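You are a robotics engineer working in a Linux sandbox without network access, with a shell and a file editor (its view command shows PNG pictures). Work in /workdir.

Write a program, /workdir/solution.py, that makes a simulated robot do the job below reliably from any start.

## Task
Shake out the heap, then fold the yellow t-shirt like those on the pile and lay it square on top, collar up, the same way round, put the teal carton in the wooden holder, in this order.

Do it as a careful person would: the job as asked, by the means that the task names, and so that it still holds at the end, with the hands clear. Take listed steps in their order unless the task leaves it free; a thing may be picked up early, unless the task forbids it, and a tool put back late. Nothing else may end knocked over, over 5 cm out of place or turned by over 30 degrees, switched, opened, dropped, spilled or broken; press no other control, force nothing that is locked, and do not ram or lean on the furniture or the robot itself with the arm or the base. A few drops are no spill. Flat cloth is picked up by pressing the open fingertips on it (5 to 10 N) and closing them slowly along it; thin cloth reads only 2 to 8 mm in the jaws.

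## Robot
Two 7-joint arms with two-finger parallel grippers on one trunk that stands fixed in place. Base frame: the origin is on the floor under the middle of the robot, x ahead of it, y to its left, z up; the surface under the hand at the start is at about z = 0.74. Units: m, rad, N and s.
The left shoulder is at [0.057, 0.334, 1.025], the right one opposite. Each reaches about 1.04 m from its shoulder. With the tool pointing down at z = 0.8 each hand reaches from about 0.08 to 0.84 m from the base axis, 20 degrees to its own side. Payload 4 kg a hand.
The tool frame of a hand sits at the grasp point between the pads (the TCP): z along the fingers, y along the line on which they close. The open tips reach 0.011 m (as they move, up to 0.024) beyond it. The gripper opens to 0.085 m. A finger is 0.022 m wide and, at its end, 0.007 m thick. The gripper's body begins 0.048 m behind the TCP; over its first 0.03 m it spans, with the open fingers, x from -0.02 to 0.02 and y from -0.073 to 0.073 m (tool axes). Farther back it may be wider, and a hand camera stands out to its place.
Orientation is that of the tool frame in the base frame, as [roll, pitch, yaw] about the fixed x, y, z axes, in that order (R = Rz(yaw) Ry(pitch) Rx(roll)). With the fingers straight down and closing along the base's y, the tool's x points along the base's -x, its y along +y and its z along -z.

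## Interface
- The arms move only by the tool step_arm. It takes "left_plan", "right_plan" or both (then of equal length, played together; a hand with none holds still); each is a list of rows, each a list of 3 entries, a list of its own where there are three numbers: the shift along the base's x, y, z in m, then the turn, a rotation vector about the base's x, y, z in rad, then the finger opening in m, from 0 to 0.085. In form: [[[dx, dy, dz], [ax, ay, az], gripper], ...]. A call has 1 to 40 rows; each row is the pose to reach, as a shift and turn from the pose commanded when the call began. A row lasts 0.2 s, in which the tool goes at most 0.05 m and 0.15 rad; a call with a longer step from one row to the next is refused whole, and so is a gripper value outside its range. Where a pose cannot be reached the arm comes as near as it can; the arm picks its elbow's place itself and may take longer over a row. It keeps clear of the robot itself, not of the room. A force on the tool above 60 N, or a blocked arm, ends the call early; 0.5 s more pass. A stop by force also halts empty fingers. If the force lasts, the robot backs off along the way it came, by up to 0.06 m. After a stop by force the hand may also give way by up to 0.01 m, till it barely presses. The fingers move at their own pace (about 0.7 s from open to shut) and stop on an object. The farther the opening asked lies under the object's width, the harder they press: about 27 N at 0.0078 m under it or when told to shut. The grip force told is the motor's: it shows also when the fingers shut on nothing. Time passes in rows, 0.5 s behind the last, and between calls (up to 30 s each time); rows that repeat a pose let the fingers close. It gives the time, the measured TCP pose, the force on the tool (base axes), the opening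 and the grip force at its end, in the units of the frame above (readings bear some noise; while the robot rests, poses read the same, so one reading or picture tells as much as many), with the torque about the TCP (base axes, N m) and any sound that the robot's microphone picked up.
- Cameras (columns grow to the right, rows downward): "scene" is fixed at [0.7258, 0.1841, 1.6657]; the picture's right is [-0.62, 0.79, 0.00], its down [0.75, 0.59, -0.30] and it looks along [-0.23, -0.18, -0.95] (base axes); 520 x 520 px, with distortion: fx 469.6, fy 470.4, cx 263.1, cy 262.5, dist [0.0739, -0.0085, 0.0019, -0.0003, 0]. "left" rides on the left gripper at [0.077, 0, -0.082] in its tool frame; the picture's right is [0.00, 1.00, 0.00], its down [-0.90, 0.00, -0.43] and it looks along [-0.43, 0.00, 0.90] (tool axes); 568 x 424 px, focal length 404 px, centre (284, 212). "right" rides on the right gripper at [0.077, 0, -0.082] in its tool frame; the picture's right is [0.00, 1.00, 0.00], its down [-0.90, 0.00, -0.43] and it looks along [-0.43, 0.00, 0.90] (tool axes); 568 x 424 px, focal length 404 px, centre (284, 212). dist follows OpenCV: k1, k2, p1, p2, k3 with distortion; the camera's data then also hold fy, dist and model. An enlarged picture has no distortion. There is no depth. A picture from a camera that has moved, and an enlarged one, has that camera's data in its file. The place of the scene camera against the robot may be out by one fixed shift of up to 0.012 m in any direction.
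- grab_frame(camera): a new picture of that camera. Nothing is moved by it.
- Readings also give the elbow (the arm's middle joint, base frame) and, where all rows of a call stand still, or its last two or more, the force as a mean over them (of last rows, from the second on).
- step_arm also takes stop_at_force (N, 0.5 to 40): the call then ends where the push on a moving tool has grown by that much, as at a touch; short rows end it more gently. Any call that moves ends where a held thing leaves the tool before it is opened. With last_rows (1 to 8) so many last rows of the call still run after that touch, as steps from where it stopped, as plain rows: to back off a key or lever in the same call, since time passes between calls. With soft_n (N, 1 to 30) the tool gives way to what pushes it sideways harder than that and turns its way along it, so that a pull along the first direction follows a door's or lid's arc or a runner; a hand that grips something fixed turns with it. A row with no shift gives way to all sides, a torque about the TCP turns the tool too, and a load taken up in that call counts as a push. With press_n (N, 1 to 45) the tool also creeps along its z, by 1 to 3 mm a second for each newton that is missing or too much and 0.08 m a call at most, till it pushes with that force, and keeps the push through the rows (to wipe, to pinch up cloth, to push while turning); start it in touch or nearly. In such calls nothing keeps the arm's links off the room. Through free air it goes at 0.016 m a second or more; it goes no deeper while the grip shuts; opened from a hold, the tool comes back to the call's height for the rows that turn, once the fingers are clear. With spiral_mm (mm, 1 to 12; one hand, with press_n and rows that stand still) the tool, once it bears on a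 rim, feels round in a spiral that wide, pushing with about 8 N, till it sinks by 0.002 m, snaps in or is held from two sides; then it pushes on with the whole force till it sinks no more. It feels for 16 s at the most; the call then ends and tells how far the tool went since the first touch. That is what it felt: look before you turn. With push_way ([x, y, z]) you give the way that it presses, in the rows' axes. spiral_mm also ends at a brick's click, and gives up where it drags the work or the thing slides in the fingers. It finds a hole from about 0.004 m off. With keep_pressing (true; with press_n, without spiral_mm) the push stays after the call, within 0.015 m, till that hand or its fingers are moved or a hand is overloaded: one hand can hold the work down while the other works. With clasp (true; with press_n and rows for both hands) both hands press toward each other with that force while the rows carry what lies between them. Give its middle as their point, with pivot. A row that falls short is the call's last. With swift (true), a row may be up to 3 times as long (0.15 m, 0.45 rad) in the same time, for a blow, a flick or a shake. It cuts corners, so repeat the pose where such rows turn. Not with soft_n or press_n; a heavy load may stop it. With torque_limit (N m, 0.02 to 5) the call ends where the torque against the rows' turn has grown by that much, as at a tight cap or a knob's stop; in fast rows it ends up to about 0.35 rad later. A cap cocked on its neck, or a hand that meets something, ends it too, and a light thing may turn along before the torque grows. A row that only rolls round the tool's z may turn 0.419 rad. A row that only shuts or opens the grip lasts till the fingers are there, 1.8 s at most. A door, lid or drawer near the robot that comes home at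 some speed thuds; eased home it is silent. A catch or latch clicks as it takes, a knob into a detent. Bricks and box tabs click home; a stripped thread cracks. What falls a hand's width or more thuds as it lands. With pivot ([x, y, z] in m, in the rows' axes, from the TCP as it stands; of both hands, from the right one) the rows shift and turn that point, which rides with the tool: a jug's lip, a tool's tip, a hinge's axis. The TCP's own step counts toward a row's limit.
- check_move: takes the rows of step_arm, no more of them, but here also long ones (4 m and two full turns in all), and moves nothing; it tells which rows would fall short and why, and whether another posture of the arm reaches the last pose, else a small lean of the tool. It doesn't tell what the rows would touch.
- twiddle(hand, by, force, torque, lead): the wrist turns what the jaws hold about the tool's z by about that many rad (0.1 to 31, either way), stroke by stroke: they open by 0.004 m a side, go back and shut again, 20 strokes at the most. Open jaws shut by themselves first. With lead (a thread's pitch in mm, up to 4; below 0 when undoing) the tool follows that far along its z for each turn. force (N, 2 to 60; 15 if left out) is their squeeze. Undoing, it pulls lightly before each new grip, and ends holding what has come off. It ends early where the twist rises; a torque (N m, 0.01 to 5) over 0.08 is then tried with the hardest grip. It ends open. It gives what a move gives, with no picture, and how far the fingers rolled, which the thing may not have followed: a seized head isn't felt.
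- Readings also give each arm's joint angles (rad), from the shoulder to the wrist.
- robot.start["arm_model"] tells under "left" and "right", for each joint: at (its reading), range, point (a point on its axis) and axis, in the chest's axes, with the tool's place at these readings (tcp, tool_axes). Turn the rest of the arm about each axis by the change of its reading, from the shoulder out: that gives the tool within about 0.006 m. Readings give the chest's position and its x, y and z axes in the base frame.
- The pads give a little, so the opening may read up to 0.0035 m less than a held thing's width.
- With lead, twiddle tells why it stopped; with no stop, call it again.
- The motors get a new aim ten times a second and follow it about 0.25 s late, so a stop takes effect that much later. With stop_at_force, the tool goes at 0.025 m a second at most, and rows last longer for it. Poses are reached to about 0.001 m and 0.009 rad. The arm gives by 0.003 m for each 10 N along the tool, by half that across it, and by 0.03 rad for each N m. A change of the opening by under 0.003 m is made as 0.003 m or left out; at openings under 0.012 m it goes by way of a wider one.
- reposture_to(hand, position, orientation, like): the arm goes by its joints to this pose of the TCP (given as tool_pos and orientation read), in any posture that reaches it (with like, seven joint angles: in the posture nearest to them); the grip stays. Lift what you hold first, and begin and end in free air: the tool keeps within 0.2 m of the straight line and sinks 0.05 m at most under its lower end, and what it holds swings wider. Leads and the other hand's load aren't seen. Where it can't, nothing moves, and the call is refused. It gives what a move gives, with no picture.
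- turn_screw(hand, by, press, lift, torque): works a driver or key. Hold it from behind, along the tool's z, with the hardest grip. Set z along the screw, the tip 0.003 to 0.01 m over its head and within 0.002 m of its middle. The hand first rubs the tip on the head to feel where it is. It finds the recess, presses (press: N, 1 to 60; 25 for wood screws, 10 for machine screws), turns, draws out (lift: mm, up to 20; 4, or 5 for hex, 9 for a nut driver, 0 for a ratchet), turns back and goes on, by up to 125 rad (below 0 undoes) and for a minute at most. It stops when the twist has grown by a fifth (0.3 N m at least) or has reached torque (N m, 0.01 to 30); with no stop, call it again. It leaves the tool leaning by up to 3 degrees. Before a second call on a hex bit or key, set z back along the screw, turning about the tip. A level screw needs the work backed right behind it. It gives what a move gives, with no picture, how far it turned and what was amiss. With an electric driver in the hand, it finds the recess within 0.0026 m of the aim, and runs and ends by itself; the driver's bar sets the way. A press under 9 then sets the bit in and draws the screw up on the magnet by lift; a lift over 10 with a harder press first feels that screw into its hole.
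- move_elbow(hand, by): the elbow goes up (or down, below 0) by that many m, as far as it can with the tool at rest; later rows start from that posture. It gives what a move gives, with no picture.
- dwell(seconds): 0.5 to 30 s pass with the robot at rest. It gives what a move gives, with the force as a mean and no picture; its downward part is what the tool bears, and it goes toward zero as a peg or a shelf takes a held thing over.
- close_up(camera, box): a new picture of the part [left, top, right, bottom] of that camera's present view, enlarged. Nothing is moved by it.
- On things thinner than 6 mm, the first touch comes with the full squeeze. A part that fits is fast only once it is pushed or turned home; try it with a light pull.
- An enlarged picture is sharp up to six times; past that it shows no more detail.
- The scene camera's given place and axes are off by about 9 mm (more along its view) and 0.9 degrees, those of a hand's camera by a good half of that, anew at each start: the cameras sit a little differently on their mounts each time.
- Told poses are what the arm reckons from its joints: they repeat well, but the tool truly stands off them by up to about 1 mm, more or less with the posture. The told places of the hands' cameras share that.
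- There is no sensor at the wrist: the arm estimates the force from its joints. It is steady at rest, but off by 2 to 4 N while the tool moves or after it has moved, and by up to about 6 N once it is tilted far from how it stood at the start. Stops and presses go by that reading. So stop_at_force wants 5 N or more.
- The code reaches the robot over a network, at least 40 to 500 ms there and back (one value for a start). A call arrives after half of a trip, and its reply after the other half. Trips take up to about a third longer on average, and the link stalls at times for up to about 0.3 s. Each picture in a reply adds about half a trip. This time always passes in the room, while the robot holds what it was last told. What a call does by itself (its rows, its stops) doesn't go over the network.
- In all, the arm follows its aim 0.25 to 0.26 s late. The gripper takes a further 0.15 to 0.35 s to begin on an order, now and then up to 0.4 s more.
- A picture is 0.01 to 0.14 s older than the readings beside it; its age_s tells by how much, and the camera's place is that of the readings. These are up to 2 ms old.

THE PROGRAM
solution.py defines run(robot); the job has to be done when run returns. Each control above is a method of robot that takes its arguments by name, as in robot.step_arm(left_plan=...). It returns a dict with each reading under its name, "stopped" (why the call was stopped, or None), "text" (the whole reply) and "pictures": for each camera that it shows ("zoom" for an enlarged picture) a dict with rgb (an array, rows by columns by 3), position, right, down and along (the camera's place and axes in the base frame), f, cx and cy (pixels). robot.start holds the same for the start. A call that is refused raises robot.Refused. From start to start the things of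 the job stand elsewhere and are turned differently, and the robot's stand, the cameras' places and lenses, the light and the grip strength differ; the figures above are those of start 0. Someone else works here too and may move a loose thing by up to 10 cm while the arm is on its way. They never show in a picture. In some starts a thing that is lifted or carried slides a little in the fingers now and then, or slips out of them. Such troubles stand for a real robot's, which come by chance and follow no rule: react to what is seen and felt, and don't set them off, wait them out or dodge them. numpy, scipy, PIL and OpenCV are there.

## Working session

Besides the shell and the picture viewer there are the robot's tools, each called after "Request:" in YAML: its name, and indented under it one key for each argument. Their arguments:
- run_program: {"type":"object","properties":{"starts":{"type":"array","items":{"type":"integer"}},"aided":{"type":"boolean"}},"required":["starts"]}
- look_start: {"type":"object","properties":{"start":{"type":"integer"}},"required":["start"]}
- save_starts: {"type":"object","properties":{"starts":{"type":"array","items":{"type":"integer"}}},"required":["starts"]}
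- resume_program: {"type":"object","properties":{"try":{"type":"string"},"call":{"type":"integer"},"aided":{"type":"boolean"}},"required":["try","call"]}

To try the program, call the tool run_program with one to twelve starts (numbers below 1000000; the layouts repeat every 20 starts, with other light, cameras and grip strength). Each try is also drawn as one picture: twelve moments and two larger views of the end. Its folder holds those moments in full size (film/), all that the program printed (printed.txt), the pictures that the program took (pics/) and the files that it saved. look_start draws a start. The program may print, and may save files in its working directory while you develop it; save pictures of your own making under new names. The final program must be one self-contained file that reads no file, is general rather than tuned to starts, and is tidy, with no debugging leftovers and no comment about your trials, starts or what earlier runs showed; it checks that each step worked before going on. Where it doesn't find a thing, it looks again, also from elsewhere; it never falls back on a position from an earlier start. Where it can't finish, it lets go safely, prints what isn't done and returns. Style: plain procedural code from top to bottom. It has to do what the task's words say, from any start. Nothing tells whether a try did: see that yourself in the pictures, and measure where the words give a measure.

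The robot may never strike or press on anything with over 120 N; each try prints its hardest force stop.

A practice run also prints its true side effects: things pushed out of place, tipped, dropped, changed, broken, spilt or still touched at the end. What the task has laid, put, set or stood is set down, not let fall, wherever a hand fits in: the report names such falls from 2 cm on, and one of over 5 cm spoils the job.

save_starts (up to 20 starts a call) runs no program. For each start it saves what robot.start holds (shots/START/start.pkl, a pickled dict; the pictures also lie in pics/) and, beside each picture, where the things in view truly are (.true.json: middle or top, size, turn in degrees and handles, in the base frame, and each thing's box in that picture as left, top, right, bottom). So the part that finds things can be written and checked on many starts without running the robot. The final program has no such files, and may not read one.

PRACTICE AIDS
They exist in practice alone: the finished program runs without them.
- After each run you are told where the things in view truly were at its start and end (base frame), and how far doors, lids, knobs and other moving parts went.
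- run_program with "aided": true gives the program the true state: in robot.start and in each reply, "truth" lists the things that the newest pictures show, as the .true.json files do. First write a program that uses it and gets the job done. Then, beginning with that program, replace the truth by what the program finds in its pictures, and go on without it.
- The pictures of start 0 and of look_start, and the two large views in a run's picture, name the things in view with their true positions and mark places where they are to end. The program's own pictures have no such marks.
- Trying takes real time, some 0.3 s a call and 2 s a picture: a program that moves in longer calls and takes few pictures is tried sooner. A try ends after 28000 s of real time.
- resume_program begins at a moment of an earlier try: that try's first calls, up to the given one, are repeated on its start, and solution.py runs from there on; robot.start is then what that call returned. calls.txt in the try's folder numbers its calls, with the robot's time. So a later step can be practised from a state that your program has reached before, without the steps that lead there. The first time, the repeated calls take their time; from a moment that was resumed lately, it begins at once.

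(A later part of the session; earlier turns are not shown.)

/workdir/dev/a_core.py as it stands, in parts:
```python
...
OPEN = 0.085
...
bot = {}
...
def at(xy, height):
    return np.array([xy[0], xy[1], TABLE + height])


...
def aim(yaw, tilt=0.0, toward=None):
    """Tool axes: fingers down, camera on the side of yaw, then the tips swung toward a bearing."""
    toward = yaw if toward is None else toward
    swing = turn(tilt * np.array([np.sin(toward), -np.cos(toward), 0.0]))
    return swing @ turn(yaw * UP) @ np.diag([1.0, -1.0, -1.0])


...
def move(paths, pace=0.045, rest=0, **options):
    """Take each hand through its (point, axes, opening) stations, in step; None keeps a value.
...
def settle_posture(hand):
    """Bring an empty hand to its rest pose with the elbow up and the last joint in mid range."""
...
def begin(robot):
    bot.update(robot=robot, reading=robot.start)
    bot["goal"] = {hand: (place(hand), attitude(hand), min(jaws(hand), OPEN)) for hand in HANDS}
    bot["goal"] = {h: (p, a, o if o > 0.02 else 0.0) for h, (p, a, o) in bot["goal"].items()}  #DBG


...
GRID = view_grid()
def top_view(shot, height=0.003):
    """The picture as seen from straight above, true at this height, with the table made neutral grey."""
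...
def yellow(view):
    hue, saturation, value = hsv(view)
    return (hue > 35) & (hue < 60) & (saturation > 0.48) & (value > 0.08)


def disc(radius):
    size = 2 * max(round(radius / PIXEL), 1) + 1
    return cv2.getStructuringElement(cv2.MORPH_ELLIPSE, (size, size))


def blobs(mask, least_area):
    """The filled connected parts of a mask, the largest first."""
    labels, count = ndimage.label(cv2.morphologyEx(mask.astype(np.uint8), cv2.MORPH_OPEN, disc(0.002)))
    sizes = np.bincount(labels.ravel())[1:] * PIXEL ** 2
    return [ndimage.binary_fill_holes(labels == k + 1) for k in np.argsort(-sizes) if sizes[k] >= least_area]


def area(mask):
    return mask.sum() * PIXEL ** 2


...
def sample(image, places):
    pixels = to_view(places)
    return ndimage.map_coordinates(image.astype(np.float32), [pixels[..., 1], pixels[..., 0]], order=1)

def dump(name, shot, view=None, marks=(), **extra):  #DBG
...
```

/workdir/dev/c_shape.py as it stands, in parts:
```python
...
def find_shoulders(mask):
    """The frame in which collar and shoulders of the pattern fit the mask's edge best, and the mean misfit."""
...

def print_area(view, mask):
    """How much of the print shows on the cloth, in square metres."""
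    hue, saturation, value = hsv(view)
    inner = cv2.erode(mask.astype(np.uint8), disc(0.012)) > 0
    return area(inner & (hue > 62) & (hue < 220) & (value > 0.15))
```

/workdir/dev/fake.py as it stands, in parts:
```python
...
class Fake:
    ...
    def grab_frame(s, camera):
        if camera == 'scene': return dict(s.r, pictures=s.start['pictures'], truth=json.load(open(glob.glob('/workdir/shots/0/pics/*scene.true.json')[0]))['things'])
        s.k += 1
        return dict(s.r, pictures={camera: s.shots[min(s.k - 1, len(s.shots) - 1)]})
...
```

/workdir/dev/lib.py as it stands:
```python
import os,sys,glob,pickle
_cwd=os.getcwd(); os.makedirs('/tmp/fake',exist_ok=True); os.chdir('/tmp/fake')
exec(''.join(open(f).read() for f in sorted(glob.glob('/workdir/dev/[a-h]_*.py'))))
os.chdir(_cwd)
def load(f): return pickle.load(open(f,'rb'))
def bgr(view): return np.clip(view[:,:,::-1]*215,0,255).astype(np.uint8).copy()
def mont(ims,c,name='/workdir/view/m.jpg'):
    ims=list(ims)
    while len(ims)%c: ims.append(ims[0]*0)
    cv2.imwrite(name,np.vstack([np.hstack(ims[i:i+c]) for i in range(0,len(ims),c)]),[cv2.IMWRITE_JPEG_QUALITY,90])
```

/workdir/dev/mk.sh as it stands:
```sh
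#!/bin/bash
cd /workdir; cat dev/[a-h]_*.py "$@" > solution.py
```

View /workdir/view/m.jpg

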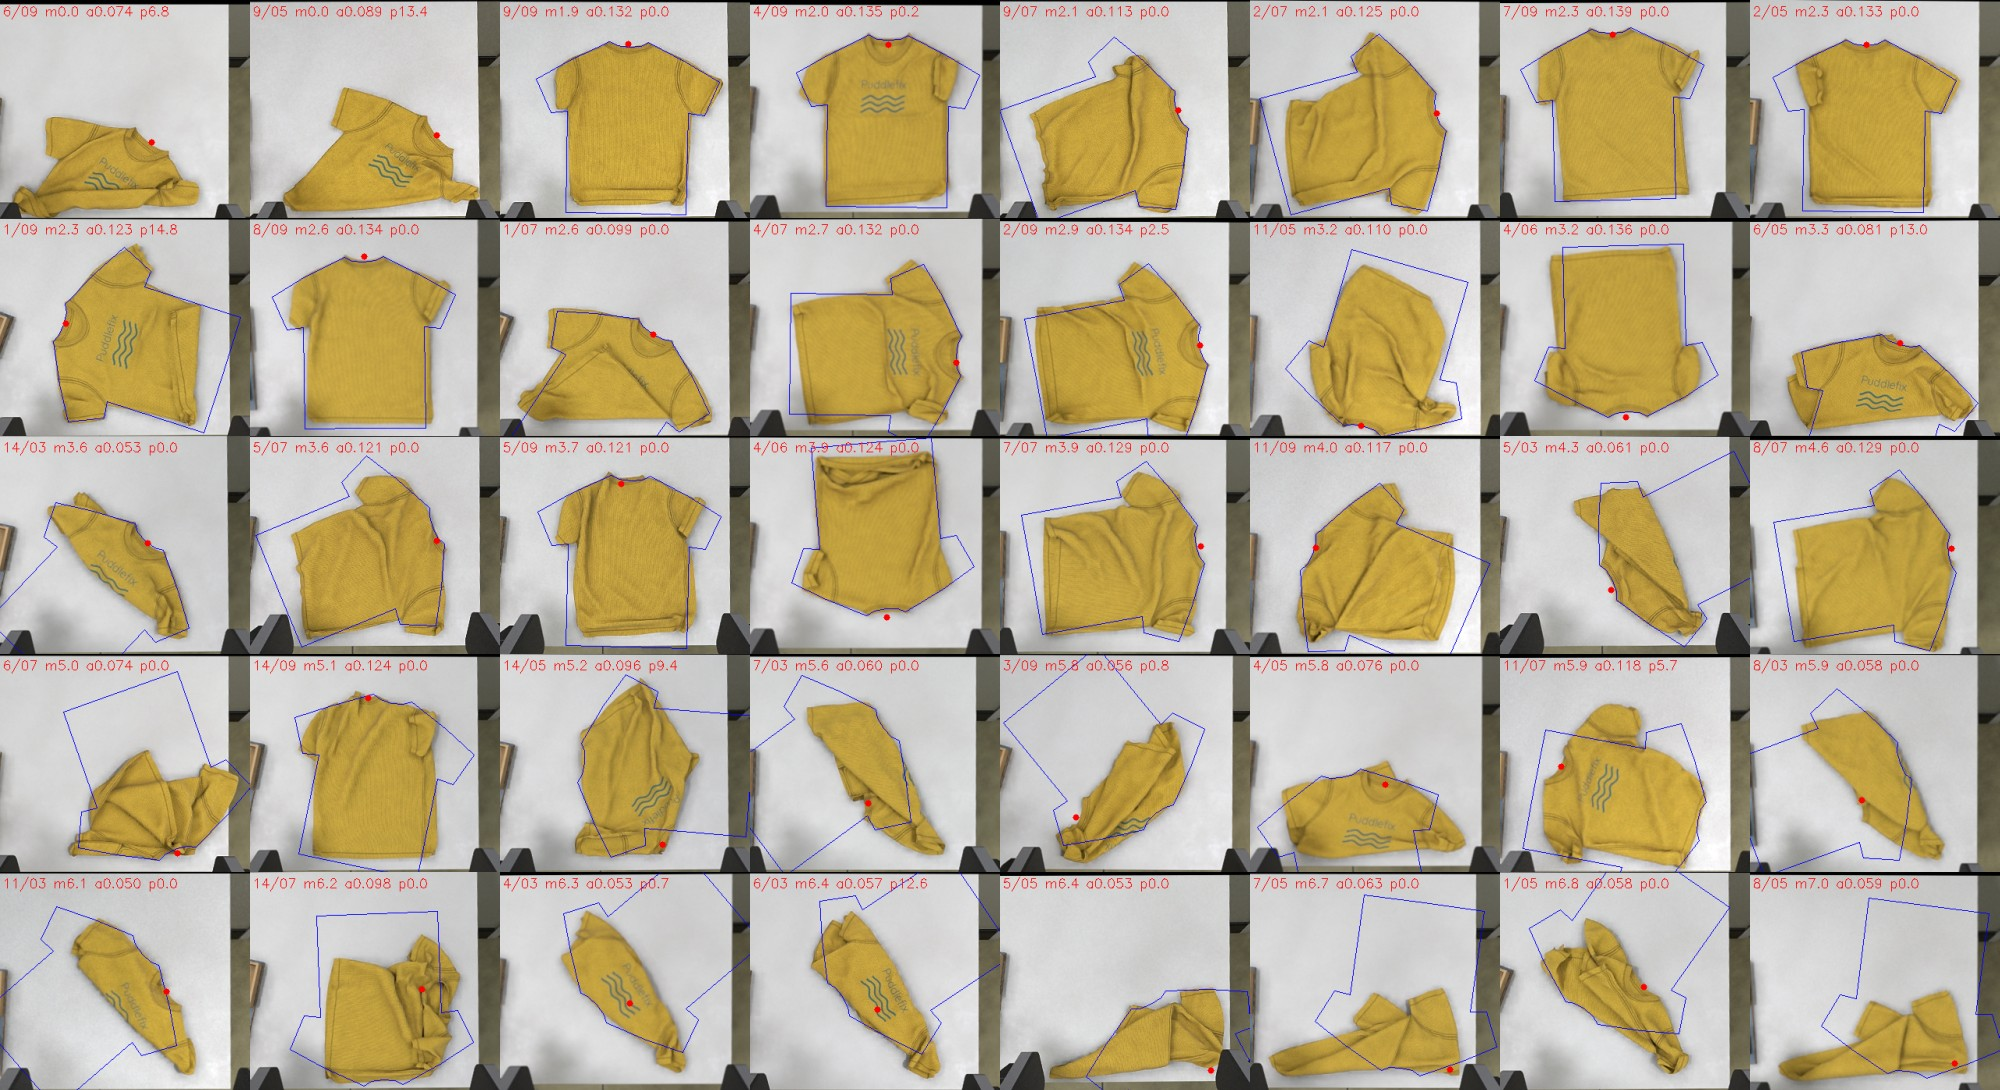

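```bash
cd /workdir; python3 - <<'E'
s=open('dev/a_core.py').read()
s=s.replace("[pixels[..., 1], pixels[..., 0]], order=1)","[pixels[..., 1], pixels[..., 0]], order=1,\n                                   mode=\"nearest\")")
open('dev/a_core.py','w').write(s)
s=open('dev/c_shape.py').read()
a=s.index('def print_area')
s=s[:a]+'''def printed(view, mask):
    """Where the print shows on the cloth: it is much less red than the rest."""
    soft = cv2.GaussianBlur(view, (0, 0), 1)
    redness = soft[..., 0] / np.maximum(soft[..., 1], 0.02)
    inner = cv2.erode(mask.astype(np.uint8), disc(0.012)) > 0
    return inner & (redness < 0.9 * np.median(redness[mask])) & (soft[..., 1] > 0.55 * np.median(soft[mask][:, 1]))
'''
open('dev/c_shape.py','w').write(s)
E
cat > /tmp/t.py <<'E'
exec(open('/workdir/dev/lib.py').read())
out=[]
for f in sorted(glob.glob('/workdir/runs/009_start*/0[3579]_look.pkl'))+glob.glob('/workdir/runs/01[345]_start*/0*_look.pkl'):
    d=load(f); v=top_view(d['shot']); b=blobs(yellow(v)&(GRID[...,1]<0.22),0.005)
    if not b or area(b[0])<0.05: continue
    m=b[0]; fr,s=find_shoulders(m)
    out.append('%s m%.1f p%.1f'%(f[14:17]+' '+f[23:-9],s*1e3,area(printed(v,m))*1e4))
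print(' | '.join(out))
E
python3 /tmp/t.py
```

```text
009 1/05 m6.8 p0.0 | 009 1/07 m2.6 p0.1 | 009 1/09 m2.3 p26.9 | 009 11/03 m6.1 p0.0 | 009 11/05 m3.2 p0.0 | 009 11/07 m5.9 p22.0 | 009 11/09 m4.0 p0.0 | 009 14/03 m3.6 p0.2 | 009 14/05 m5.2 p21.6 | 009 14/07 m6.2 p0.0 | 009 14/09 m5.1 p0.0 | 009 2/05 m2.3 p0.0 | 009 2/07 m2.1 p0.0 | 009 2/09 m2.9 p14.1 | 009 3/09 m5.8 p2.2 | 009 4/03 m6.3 p20.8 | 009 4/05 m5.8 p12.2 | 009 4/07 m2.7 p15.7 | 009 4/09 m2.0 p17.2 | 009 5/03 m4.3 p0.0 | 009 5/05 m6.4 p0.0 | 009 5/07 m3.6 p0.0 | 009 5/09 m3.7 p0.0 | 009 6/03 m6.4 p26.2 | 009 6/05 m3.3 p25.8 | 009 6/07 m5.0 p0.0 | 009 6/09 m4.7 p13.7 | 009 7/03 m5.6 p0.0 | 009 7/05 m6.7 p0.0 | 009 7/07 m3.9 p0.0 | 009 7/09 m2.3 p0.0 | 009 8/03 m5.9 p0.0 | 009 8/05 m7.0 p0.0 | 009 8/07 m4.6 p0.0 | 009 8/09 m2.6 p0.0 | 009 9/05 m4.3 p26.0 | 009 9/07 m2.1 p0.0 | 009 9/09 m1.9 p0.0 | 013 4/01 m2.0 p17.1 | 013 4/06 m3.9 p0.0 | 014 4/01 m2.0 p17.2 | 014 4/06 m3.2 p0.0 | 015 4/01 m3.2 p0.0 | 015 4/05 m6.1 p0.0 | 015 4/04 m6.1 p0.0 | 015 4/03 m5.5 p0.0 | 015 4/08 m5.7 p0.0 | 015 4/02 m5.5 p0.0
```

```bash
cd /workdir; cat > dev/e14.py <<'E'

def snap(name):
    r = bot['robot'].grab_frame(camera='left')
    pickle.dump(dict(shot=r['pictures']['left'], truth=r['truth']), open(name + '.pkl', 'wb'))
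    return {t['name']: t for t in r['truth']}

def run(robot):
    begin(robot)
    settle_posture('left')
    move({'left': (np.array([0.53, 0.33, 1.15]), aim(0, 0.5), OPEN)}, pace=0.09)
    t = snap('a')
    move({'left': (np.array([0.53, 0.47, 1.15]), aim(0, 0.5), OPEN)}, pace=0.09)
    snap('b')
    c, h = t['teal carton'], t['wooden holder']
    move({'left': (at(c['centre'], 0.13), aim(np.radians(c['yaw'])), OPEN)}, pace=0.09)
    snap('c')
    move({'left': (at(h['top'], 0.13), aim(np.radians(h['yaw'])), OPEN)}, pace=0.09)
    snap('h')
E
dev/mk.sh dev/e14.py
```

```text
(no output)
```

Request:
run_program:
  starts: [1,2,3,5,7,9,10,13,16,17,18,19]
  aided: true

```text
start 1: the program ran to its end; ended at 16 s after 9 calls; force stops 0; side effects: none; picture: runs/016_start1/film.png
truly, at the start (base frame, m): yellow t-shirt middle [0.652, 0.07, 0.775], its own corners (two of the hem, then the upper outer ends) [[0.608, 0.077, 0.741], [0.658, 0.097, 0.742], [0.767, 0.08, 0.741], [0.612, 0.012, 0.741]], the middle of its top edge [0.681, 0.069, 0.796], 18% lying open; teal carton middle [0.565, 0.307, 0.763], turned -107.0 degrees; wooden holder top [0.7, 0.256, 0.753], turned -111.0 degrees
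truly, at the end (base frame, m): yellow t-shirt middle [0.652, 0.07, 0.775], its own corners (two of the hem, then the upper outer ends) [[0.608, 0.077, 0.741], [0.658, 0.097, 0.742], [0.767, 0.08, 0.741], [0.612, 0.012, 0.741]], the middle of its top edge [0.681, 0.069, 0.796], 18% lying open; teal carton middle [0.565, 0.307, 0.763], turned -107.0 degrees; wooden holder top [0.7, 0.256, 0.753], turned -111.0 degrees; pile board middle [0.678, 0.395, 0.753], turned -111.0 degrees; folded yellow t-shirt middle [0.688, 0.434, 0.78], turned -110.0 degrees; folded yellow t-shirt middle [0.697, 0.437, 0.759], turned -112.0 degrees

start 2: the program ran to its end; ended at 17 s after 9 calls; force stops 0; side effects: none; picture: runs/016_start2/film.png
truly, at the start (base frame, m): yellow t-shirt middle [0.652, 0.07, 0.775], its own corners (two of the hem, then the upper outer ends) [[0.608, 0.077, 0.741], [0.658, 0.097, 0.742], [0.767, 0.08, 0.741], [0.612, 0.012, 0.741]], the middle of its top edge [0.681, 0.069, 0.796], 18% lying open; teal carton middle [0.541, 0.266, 0.763], turned -91.0 degrees; wooden holder top [0.685, 0.253, 0.753], turned -95.0 degrees; folded yellow t-shirt middle [0.624, 0.421, 0.78], turned -94.0 degrees; pile board middle [0.626, 0.381, 0.753], turned -95.0 degrees; folded yellow t-shirt middle [0.634, 0.421, 0.759], turned -96.0 degrees
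truly, at the end (base frame, m): yellow t-shirt middle [0.652, 0.07, 0.775], its own corners (two of the hem, then the upper outer ends) [[0.608, 0.077, 0.741], [0.658, 0.097, 0.742], [0.767, 0.08, 0.741], [0.612, 0.012, 0.741]], the middle of its top edge [0.681, 0.069, 0.796], 18% lying open; teal carton middle [0.541, 0.266, 0.763], turned -91.0 degrees; wooden holder top [0.685, 0.253, 0.753], turned -95.0 degrees; pile board middle [0.626, 0.381, 0.753], turned -95.0 degrees; folded yellow t-shirt middle [0.624, 0.421, 0.78], turned -94.0 degrees; folded yellow t-shirt middle [0.634, 0.421, 0.759], turned -96.0 degrees

start 3: the program ran to its end; ended at 16 s after 9 calls; force stops 0; side effects: none; picture: runs/016_start3/film.png
truly, at the start (base frame, m): yellow t-shirt middle [0.678, 0.071, 0.775], its own corners (two of the hem, then the upper outer ends) [[0.722, 0.063, 0.741], [0.672, 0.044, 0.742], [0.562, 0.061, 0.741], [0.718, 0.128, 0.741]], the middle of its top edge [0.649, 0.071, 0.796], 18% lying open; teal carton middle [0.568, 0.317, 0.763], turned -102.0 degrees; wooden holder top [0.707, 0.276, 0.753], turned -106.0 degrees; folded yellow t-shirt middle [0.68, 0.453, 0.78], turned -105.0 degrees; pile board middle [0.673, 0.413, 0.753], turned -106.0 degrees; folded yellow t-shirt middle [0.689, 0.453, 0.759], turned -107.0 degrees
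truly, at the end (base frame, m): yellow t-shirt middle [0.678, 0.071, 0.775], its own corners (two of the hem, then the upper outer ends) [[0.722, 0.063, 0.741], [0.672, 0.044, 0.742], [0.562, 0.061, 0.741], [0.718, 0.128, 0.741]], the middle of its top edge [0.649, 0.071, 0.796], 18% lying open; teal carton middle [0.568, 0.317, 0.763], turned -102.0 degrees; wooden holder top [0.707, 0.276, 0.753], turned -106.0 degrees; pile board middle [0.673, 0.413, 0.753], turned -106.0 degrees; folded yellow t-shirt middle [0.68, 0.453, 0.78], turned -105.0 degrees; folded yellow t-shirt middle [0.689, 0.453, 0.759], turned -107.0 degrees

start 5: the program ran to its end; ended at 16 s after 9 calls; force stops 0; side effects: none; picture: runs/016_start5/film.png
truly, at the start (base frame, m): yellow t-shirt middle [0.674, 0.067, 0.772], its own corners (two of the hem, then the upper outer ends) [[0.67, 0.146, 0.741], [0.679, 0.074, 0.741], [0.576, 0.018, 0.741], [0.751, 0.122, 0.741]], the middle of its top edge [0.652, -0.017, 0.745], 20% lying open; teal carton middle [0.578, 0.292, 0.763], turned -93.0 degrees; wooden holder top [0.722, 0.274, 0.753], turned -97.0 degrees; folded yellow t-shirt middle [0.668, 0.444, 0.78], turned -96.0 degrees; pile board middle [0.668, 0.404, 0.753], turned -97.0 degrees; folded yellow t-shirt middle [0.678, 0.442, 0.759], turned -98.0 degrees
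truly, at the end (base frame, m): yellow t-shirt middle [0.674, 0.067, 0.772], its own corners (two of the hem, then the upper outer ends) [[0.67, 0.146, 0.741], [0.679, 0.074, 0.741], [0.576, 0.018, 0.741], [0.751, 0.122, 0.741]], the middle of its top edge [0.652, -0.017, 0.745], 20% lying open; teal carton middle [0.578, 0.292, 0.763], turned -93.0 degrees; wooden holder top [0.722, 0.274, 0.753], turned -97.0 degrees; pile board middle [0.668, 0.404, 0.753], turned -97.0 degrees; folded yellow t-shirt middle [0.668, 0.444, 0.78], turned -96.0 degrees; folded yellow t-shirt middle [0.678, 0.442, 0.759], turned -98.0 degrees

start 7: the program ran to its end; ended at 17 s after 9 calls; force stops 0; side effects: none; picture: runs/016_start7/film.png
truly, at the start (base frame, m): yellow t-shirt middle [0.674, 0.067, 0.772], its own corners (two of the hem, then the upper outer ends) [[0.67, 0.146, 0.741], [0.679, 0.074, 0.741], [0.576, 0.018, 0.741], [0.751, 0.122, 0.741]], the middle of its top edge [0.652, -0.017, 0.745], 20% lying open; teal carton middle [0.542, 0.255, 0.763], turned -87.0 degrees; wooden holder top [0.687, 0.251, 0.753], turned -91.0 degrees; folded yellow t-shirt middle [0.616, 0.415, 0.78], turned -90.0 degrees; pile board middle [0.62, 0.375, 0.753], turned -91.0 degrees; folded yellow t-shirt middle [0.626, 0.418, 0.759], turned -93.0 degrees
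truly, at the end (base frame, m): yellow t-shirt middle [0.674, 0.067, 0.772], its own corners (two of the hem, then the upper outer ends) [[0.67, 0.146, 0.741], [0.679, 0.074, 0.741], [0.576, 0.018, 0.741], [0.751, 0.122, 0.741]], the middle of its top edge [0.652, -0.017, 0.745], 20% lying open; teal carton middle [0.542, 0.255, 0.763], turned -87.0 degrees; wooden holder top [0.687, 0.251, 0.753], turned -91.0 degrees; pile board middle [0.62, 0.375, 0.753], turned -91.0 degrees; folded yellow t-shirt middle [0.616, 0.415, 0.78], turned -90.0 degrees; folded yellow t-shirt middle [0.626, 0.418, 0.759], turned -93.0 degrees

start 9: the program ran to its end; ended at 15 s after 9 calls; force stops 0; side effects: none; picture: runs/016_start9/film.png
truly, at the start (base frame, m): yellow t-shirt middle [0.674, 0.067, 0.772], its own corners (two of the hem, then the upper outer ends) [[0.67, 0.146, 0.741], [0.679, 0.074, 0.741], [0.576, 0.018, 0.741], [0.751, 0.122, 0.741]], the middle of its top edge [0.652, -0.017, 0.745], 20% lying open; teal carton middle [0.552, 0.285, 0.763], turned -85.0 degrees; wooden holder top [0.697, 0.287, 0.753], turned -89.0 degrees; pile board middle [0.626, 0.408, 0.753], turned -89.0 degrees; folded yellow t-shirt middle [0.62, 0.448, 0.78], turned -88.0 degrees; folded yellow t-shirt middle [0.63, 0.453, 0.759], turned -91.0 degrees
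truly, at the end (base frame, m): yellow t-shirt middle [0.674, 0.067, 0.772], its own corners (two of the hem, then the upper outer ends) [[0.67, 0.146, 0.741], [0.679, 0.074, 0.741], [0.576, 0.018, 0.741], [0.751, 0.122, 0.741]], the middle of its top edge [0.652, -0.017, 0.745], 20% lying open; teal carton middle [0.552, 0.285, 0.763], turned -85.0 degrees; wooden holder top [0.697, 0.287, 0.753], turned -89.0 degrees; pile board middle [0.626, 0.408, 0.753], turned -89.0 degrees; folded yellow t-shirt middle [0.62, 0.448, 0.78], turned -88.0 degrees; folded yellow t-shirt middle [0.63, 0.453, 0.759], turned -91.0 degrees

start 10: the program ran to its end; ended at 18 s after 9 calls; force stops 0; side effects: none; picture: runs/016_start10/film.png
truly, at the start (base frame, m): yellow t-shirt middle [0.674, 0.067, 0.772], its own corners (two of the hem, then the upper outer ends) [[0.67, 0.146, 0.741], [0.679, 0.074, 0.741], [0.576, 0.018, 0.741], [0.751, 0.122, 0.741]], the middle of its top edge [0.652, -0.017, 0.745], 20% lying open; teal carton middle [0.542, 0.281, 0.763], turned -91.0 degrees; wooden holder top [0.687, 0.27, 0.753], turned -95.0 degrees; folded yellow t-shirt middle [0.625, 0.437, 0.78], turned -93.0 degrees; pile board middle [0.627, 0.397, 0.753], turned -95.0 degrees; folded yellow t-shirt middle [0.635, 0.437, 0.759], turned -96.0 degrees
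truly, at the end (base frame, m): yellow t-shirt middle [0.674, 0.067, 0.772], its own corners (two of the hem, then the upper outer ends) [[0.67, 0.146, 0.741], [0.679, 0.074, 0.741], [0.576, 0.018, 0.741], [0.751, 0.122, 0.741]], the middle of its top edge [0.652, -0.017, 0.745], 20% lying open; teal carton middle [0.542, 0.281, 0.763], turned -91.0 degrees; wooden holder top [0.687, 0.27, 0.753], turned -95.0 degrees; pile board middle [0.627, 0.397, 0.753], turned -95.0 degrees; folded yellow t-shirt middle [0.625, 0.437, 0.78], turned -93.0 degrees; folded yellow t-shirt middle [0.635, 0.437, 0.759], turned -96.0 degrees

start 13: the program ran to its end; ended at 17 s after 9 calls; force stops 0; side effects: none; picture: runs/016_start13/film.png
truly, at the start (base frame, m): yellow t-shirt middle [0.678, 0.07, 0.775], its own corners (two of the hem, then the upper outer ends) [[0.722, 0.063, 0.741], [0.672, 0.043, 0.742], [0.562, 0.061, 0.741], [0.718, 0.128, 0.741]], the middle of its top edge [0.649, 0.071, 0.796], 18% lying open; teal carton middle [0.555, 0.299, 0.763], turned -97.0 degrees; wooden holder top [0.698, 0.273, 0.753], turned -101.0 degrees; pile board middle [0.651, 0.405, 0.753], turned -101.0 degrees; folded yellow t-shirt middle [0.654, 0.446, 0.78], turned -99.0 degrees; folded yellow t-shirt middle [0.663, 0.443, 0.759], turned -102.0 degrees
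truly, at the end (base frame, m): yellow t-shirt middle [0.678, 0.07, 0.775], its own corners (two of the hem, then the upper outer ends) [[0.722, 0.063, 0.741], [0.672, 0.043, 0.742], [0.562, 0.061, 0.741], [0.718, 0.128, 0.741]], the middle of its top edge [0.649, 0.071, 0.796], 18% lying open; teal carton middle [0.555, 0.299, 0.763], turned -97.0 degrees; wooden holder top [0.698, 0.273, 0.753], turned -101.0 degrees; pile board middle [0.651, 0.405, 0.753], turned -101.0 degrees; folded yellow t-shirt middle [0.654, 0.446, 0.78], turned -99.0 degrees; folded yellow t-shirt middle [0.663, 0.443, 0.759], turned -102.0 degrees

start 16: the program ran to its end; ended at 15 s after 9 calls; force stops 0; side effects: none; picture: runs/016_start16/film.png
truly, at the start (base frame, m): yellow t-shirt middle [0.652, 0.07, 0.775], its own corners (two of the hem, then the upper outer ends) [[0.608, 0.077, 0.741], [0.658, 0.097, 0.742], [0.768, 0.079, 0.741], [0.612, 0.012, 0.741]], the middle of its top edge [0.681, 0.069, 0.796], 18% lying open; teal carton middle [0.567, 0.266, 0.763], turned -78.0 degrees; wooden holder top [0.711, 0.287, 0.753], turned -82.0 degrees; folded yellow t-shirt middle [0.613, 0.436, 0.78], turned -80.0 degrees; pile board middle [0.624, 0.397, 0.753], turned -82.0 degrees; folded yellow t-shirt middle [0.624, 0.448, 0.759], turned -83.0 degrees
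truly, at the end (base frame, m): yellow t-shirt middle [0.652, 0.07, 0.775], its own corners (two of the hem, then the upper outer ends) [[0.608, 0.077, 0.741], [0.658, 0.097, 0.742], [0.768, 0.079, 0.741], [0.612, 0.012, 0.741]], the middle of its top edge [0.681, 0.069, 0.796], 18% lying open; teal carton middle [0.567, 0.266, 0.763], turned -78.0 degrees; wooden holder top [0.711, 0.287, 0.753], turned -82.0 degrees; pile board middle [0.624, 0.397, 0.753], turned -82.0 degrees; folded yellow t-shirt middle [0.613, 0.436, 0.78], turned -80.0 degrees; folded yellow t-shirt middle [0.624, 0.448, 0.759], turned -83.0 degrees

start 17: the program ran to its end; ended at 17 s after 9 calls; force stops 0; side effects: none; picture: runs/016_start17/film.png
truly, at the start (base frame, m): yellow t-shirt middle [0.656, 0.073, 0.772], its own corners (two of the hem, then the upper outer ends) [[0.66, -0.006, 0.741], [0.651, 0.066, 0.741], [0.754, 0.123, 0.741], [0.579, 0.019, 0.741]], the middle of its top edge [0.678, 0.157, 0.745], 20% lying open; teal carton middle [0.521, 0.261, 0.763], turned -87.0 degrees; wooden holder top [0.666, 0.258, 0.753], turned -91.0 degrees; folded yellow t-shirt middle [0.595, 0.422, 0.78], turned -90.0 degrees; pile board middle [0.599, 0.382, 0.753], turned -91.0 degrees; folded yellow t-shirt middle [0.605, 0.425, 0.759], turned -93.0 degrees
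truly, at the end (base frame, m): yellow t-shirt middle [0.656, 0.073, 0.772], its own corners (two of the hem, then the upper outer ends) [[0.66, -0.006, 0.741], [0.651, 0.066, 0.741], [0.754, 0.123, 0.741], [0.579, 0.019, 0.741]], the middle of its top edge [0.678, 0.157, 0.745], 20% lying open; teal carton middle [0.521, 0.261, 0.763], turned -87.0 degrees; wooden holder top [0.666, 0.258, 0.753], turned -91.0 degrees; pile board middle [0.599, 0.382, 0.753], turned -91.0 degrees; folded yellow t-shirt middle [0.595, 0.422, 0.78], turned -90.0 degrees; folded yellow t-shirt middle [0.605, 0.425, 0.759], turned -93.0 degrees

start 18: the program ran to its end; ended at 17 s after 9 calls; force stops 0; side effects: none; picture: runs/016_start18/film.png
truly, at the start (base frame, m): yellow t-shirt middle [0.652, 0.07, 0.775], its own corners (two of the hem, then the upper outer ends) [[0.608, 0.077, 0.741], [0.658, 0.097, 0.742], [0.767, 0.08, 0.741], [0.612, 0.012, 0.741]], the middle of its top edge [0.681, 0.069, 0.796], 18% lying open; teal carton middle [0.561, 0.277, 0.763], turned -89.0 degrees; wooden holder top [0.706, 0.27, 0.753], turned -93.0 degrees; folded yellow t-shirt middle [0.638, 0.436, 0.78], turned -91.0 degrees; pile board middle [0.641, 0.396, 0.753], turned -93.0 degrees; folded yellow t-shirt middle [0.648, 0.438, 0.759], turned -94.0 degrees
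truly, at the end (base frame, m): yellow t-shirt middle [0.652, 0.07, 0.775], its own corners (two of the hem, then the upper outer ends) [[0.608, 0.077, 0.741], [0.658, 0.097, 0.742], [0.767, 0.08, 0.741], [0.612, 0.012, 0.741]], the middle of its top edge [0.681, 0.069, 0.796], 18% lying open; teal carton middle [0.561, 0.277, 0.763], turned -89.0 degrees; wooden holder top [0.706, 0.27, 0.753], turned -93.0 degrees; pile board middle [0.641, 0.396, 0.753], turned -93.0 degrees; folded yellow t-shirt middle [0.638, 0.436, 0.78], turned -91.0 degrees; folded yellow t-shirt middle [0.648, 0.438, 0.759], turned -94.0 degrees

start 19: the program ran to its end; ended at 17 s after 9 calls; force stops 0; side effects: none; picture: runs/016_start19/film.png
truly, at the start (base frame, m): yellow t-shirt middle [0.678, 0.071, 0.775], its own corners (two of the hem, then the upper outer ends) [[0.722, 0.063, 0.741], [0.672, 0.044, 0.742], [0.562, 0.061, 0.741], [0.718, 0.128, 0.741]], the middle of its top edge [0.649, 0.071, 0.796], 18% lying open; teal carton middle [0.574, 0.305, 0.763], turned -101.0 degrees; wooden holder top [0.714, 0.268, 0.753], turned -105.0 degrees; folded yellow t-shirt middle [0.684, 0.444, 0.78], turned -104.0 degrees; pile board middle [0.678, 0.404, 0.753], turned -105.0 degrees; folded yellow t-shirt middle [0.694, 0.444, 0.759], turned -106.0 degrees
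truly, at the end (base frame, m): yellow t-shirt middle [0.678, 0.071, 0.775], its own corners (two of the hem, then the upper outer ends) [[0.722, 0.063, 0.741], [0.672, 0.044, 0.742], [0.562, 0.061, 0.741], [0.718, 0.128, 0.741]], the middle of its top edge [0.649, 0.071, 0.796], 18% lying open; teal carton middle [0.574, 0.305, 0.763], turned -101.0 degrees; wooden holder top [0.714, 0.268, 0.753], turned -105.0 degrees; pile board middle [0.678, 0.404, 0.753], turned -105.0 degrees; folded yellow t-shirt middle [0.684, 0.444, 0.78], turned -104.0 degrees; folded yellow t-shirt middle [0.694, 0.444, 0.759], turned -106.0 degrees
```

```bash
cd /workdir; cat > /tmp/t.py <<'E'
exec(open('/workdir/dev/lib.py').read())
ims=[]
for s in (1,3,9,16):
    for n in 'abch':
        ims.append(cv2.resize(load(f'runs/016_start{s}/{n}.pkl')['shot']['rgb'][:,:,::-1],(500,373)))
mont(ims,4)
print(load('runs/016_start1/a.pkl')['truth'])
E
python3 /tmp/t.py
```

```text
[{'name': 'yellow t-shirt', 'centre': [0.652, 0.07, 0.775], 'corners': [[0.559, 0.071, 0.747], [0.643, -0.034, 0.747], [0.771, 0.076, 0.752], [0.681, 0.176, 0.742]], 'top_z': 0.857, 'own_corners': [[0.608, 0.077, 0.741], [0.658, 0.097, 0.742], [0.767, 0.08, 0.741], [0.612, 0.012, 0.741]], 'lies_open': 0.18, 'neck': [0.681, 0.069, 0.796]}, {'name': 'teal carton', 'centre': [0.565, 0.307, 0.763], 'size': [0.038, 0.07, 0.028], 'yaw': -107.0, 'tilt': 0, 'foot_top_z': [0.749, 0.777]}, {'name': 'wooden holder', 'top': [0.7, 0.256, 0.753], 'size': [0.056, 0.096], 'yaw': -111.0}, {'name': 'folded yellow t-shirt', 'centre': [0.688, 0.434, 0.78], 'size': [0.189, 0.229, 0.021], 'yaw': -110.0, 'tilt': 0, 'foot_top_z': [0.77, 0.791]}, {'name': 'pile board', 'centre': [0.678, 0.395, 0.753], 'size': [0.32, 0.27, 0.027], 'yaw': -111.0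, 'tilt': 0, 'foot_top_z': [0.74, 0.767]}, {'name': 'folded yellow t-shirt', 'centre': [0.697, 0.437, 0.759], 'size': [0.189, 0.229, 0.021], 'yaw': -112.0, 'tilt': 0, 'foot_top_z': [0.747, 0.771]}]
```

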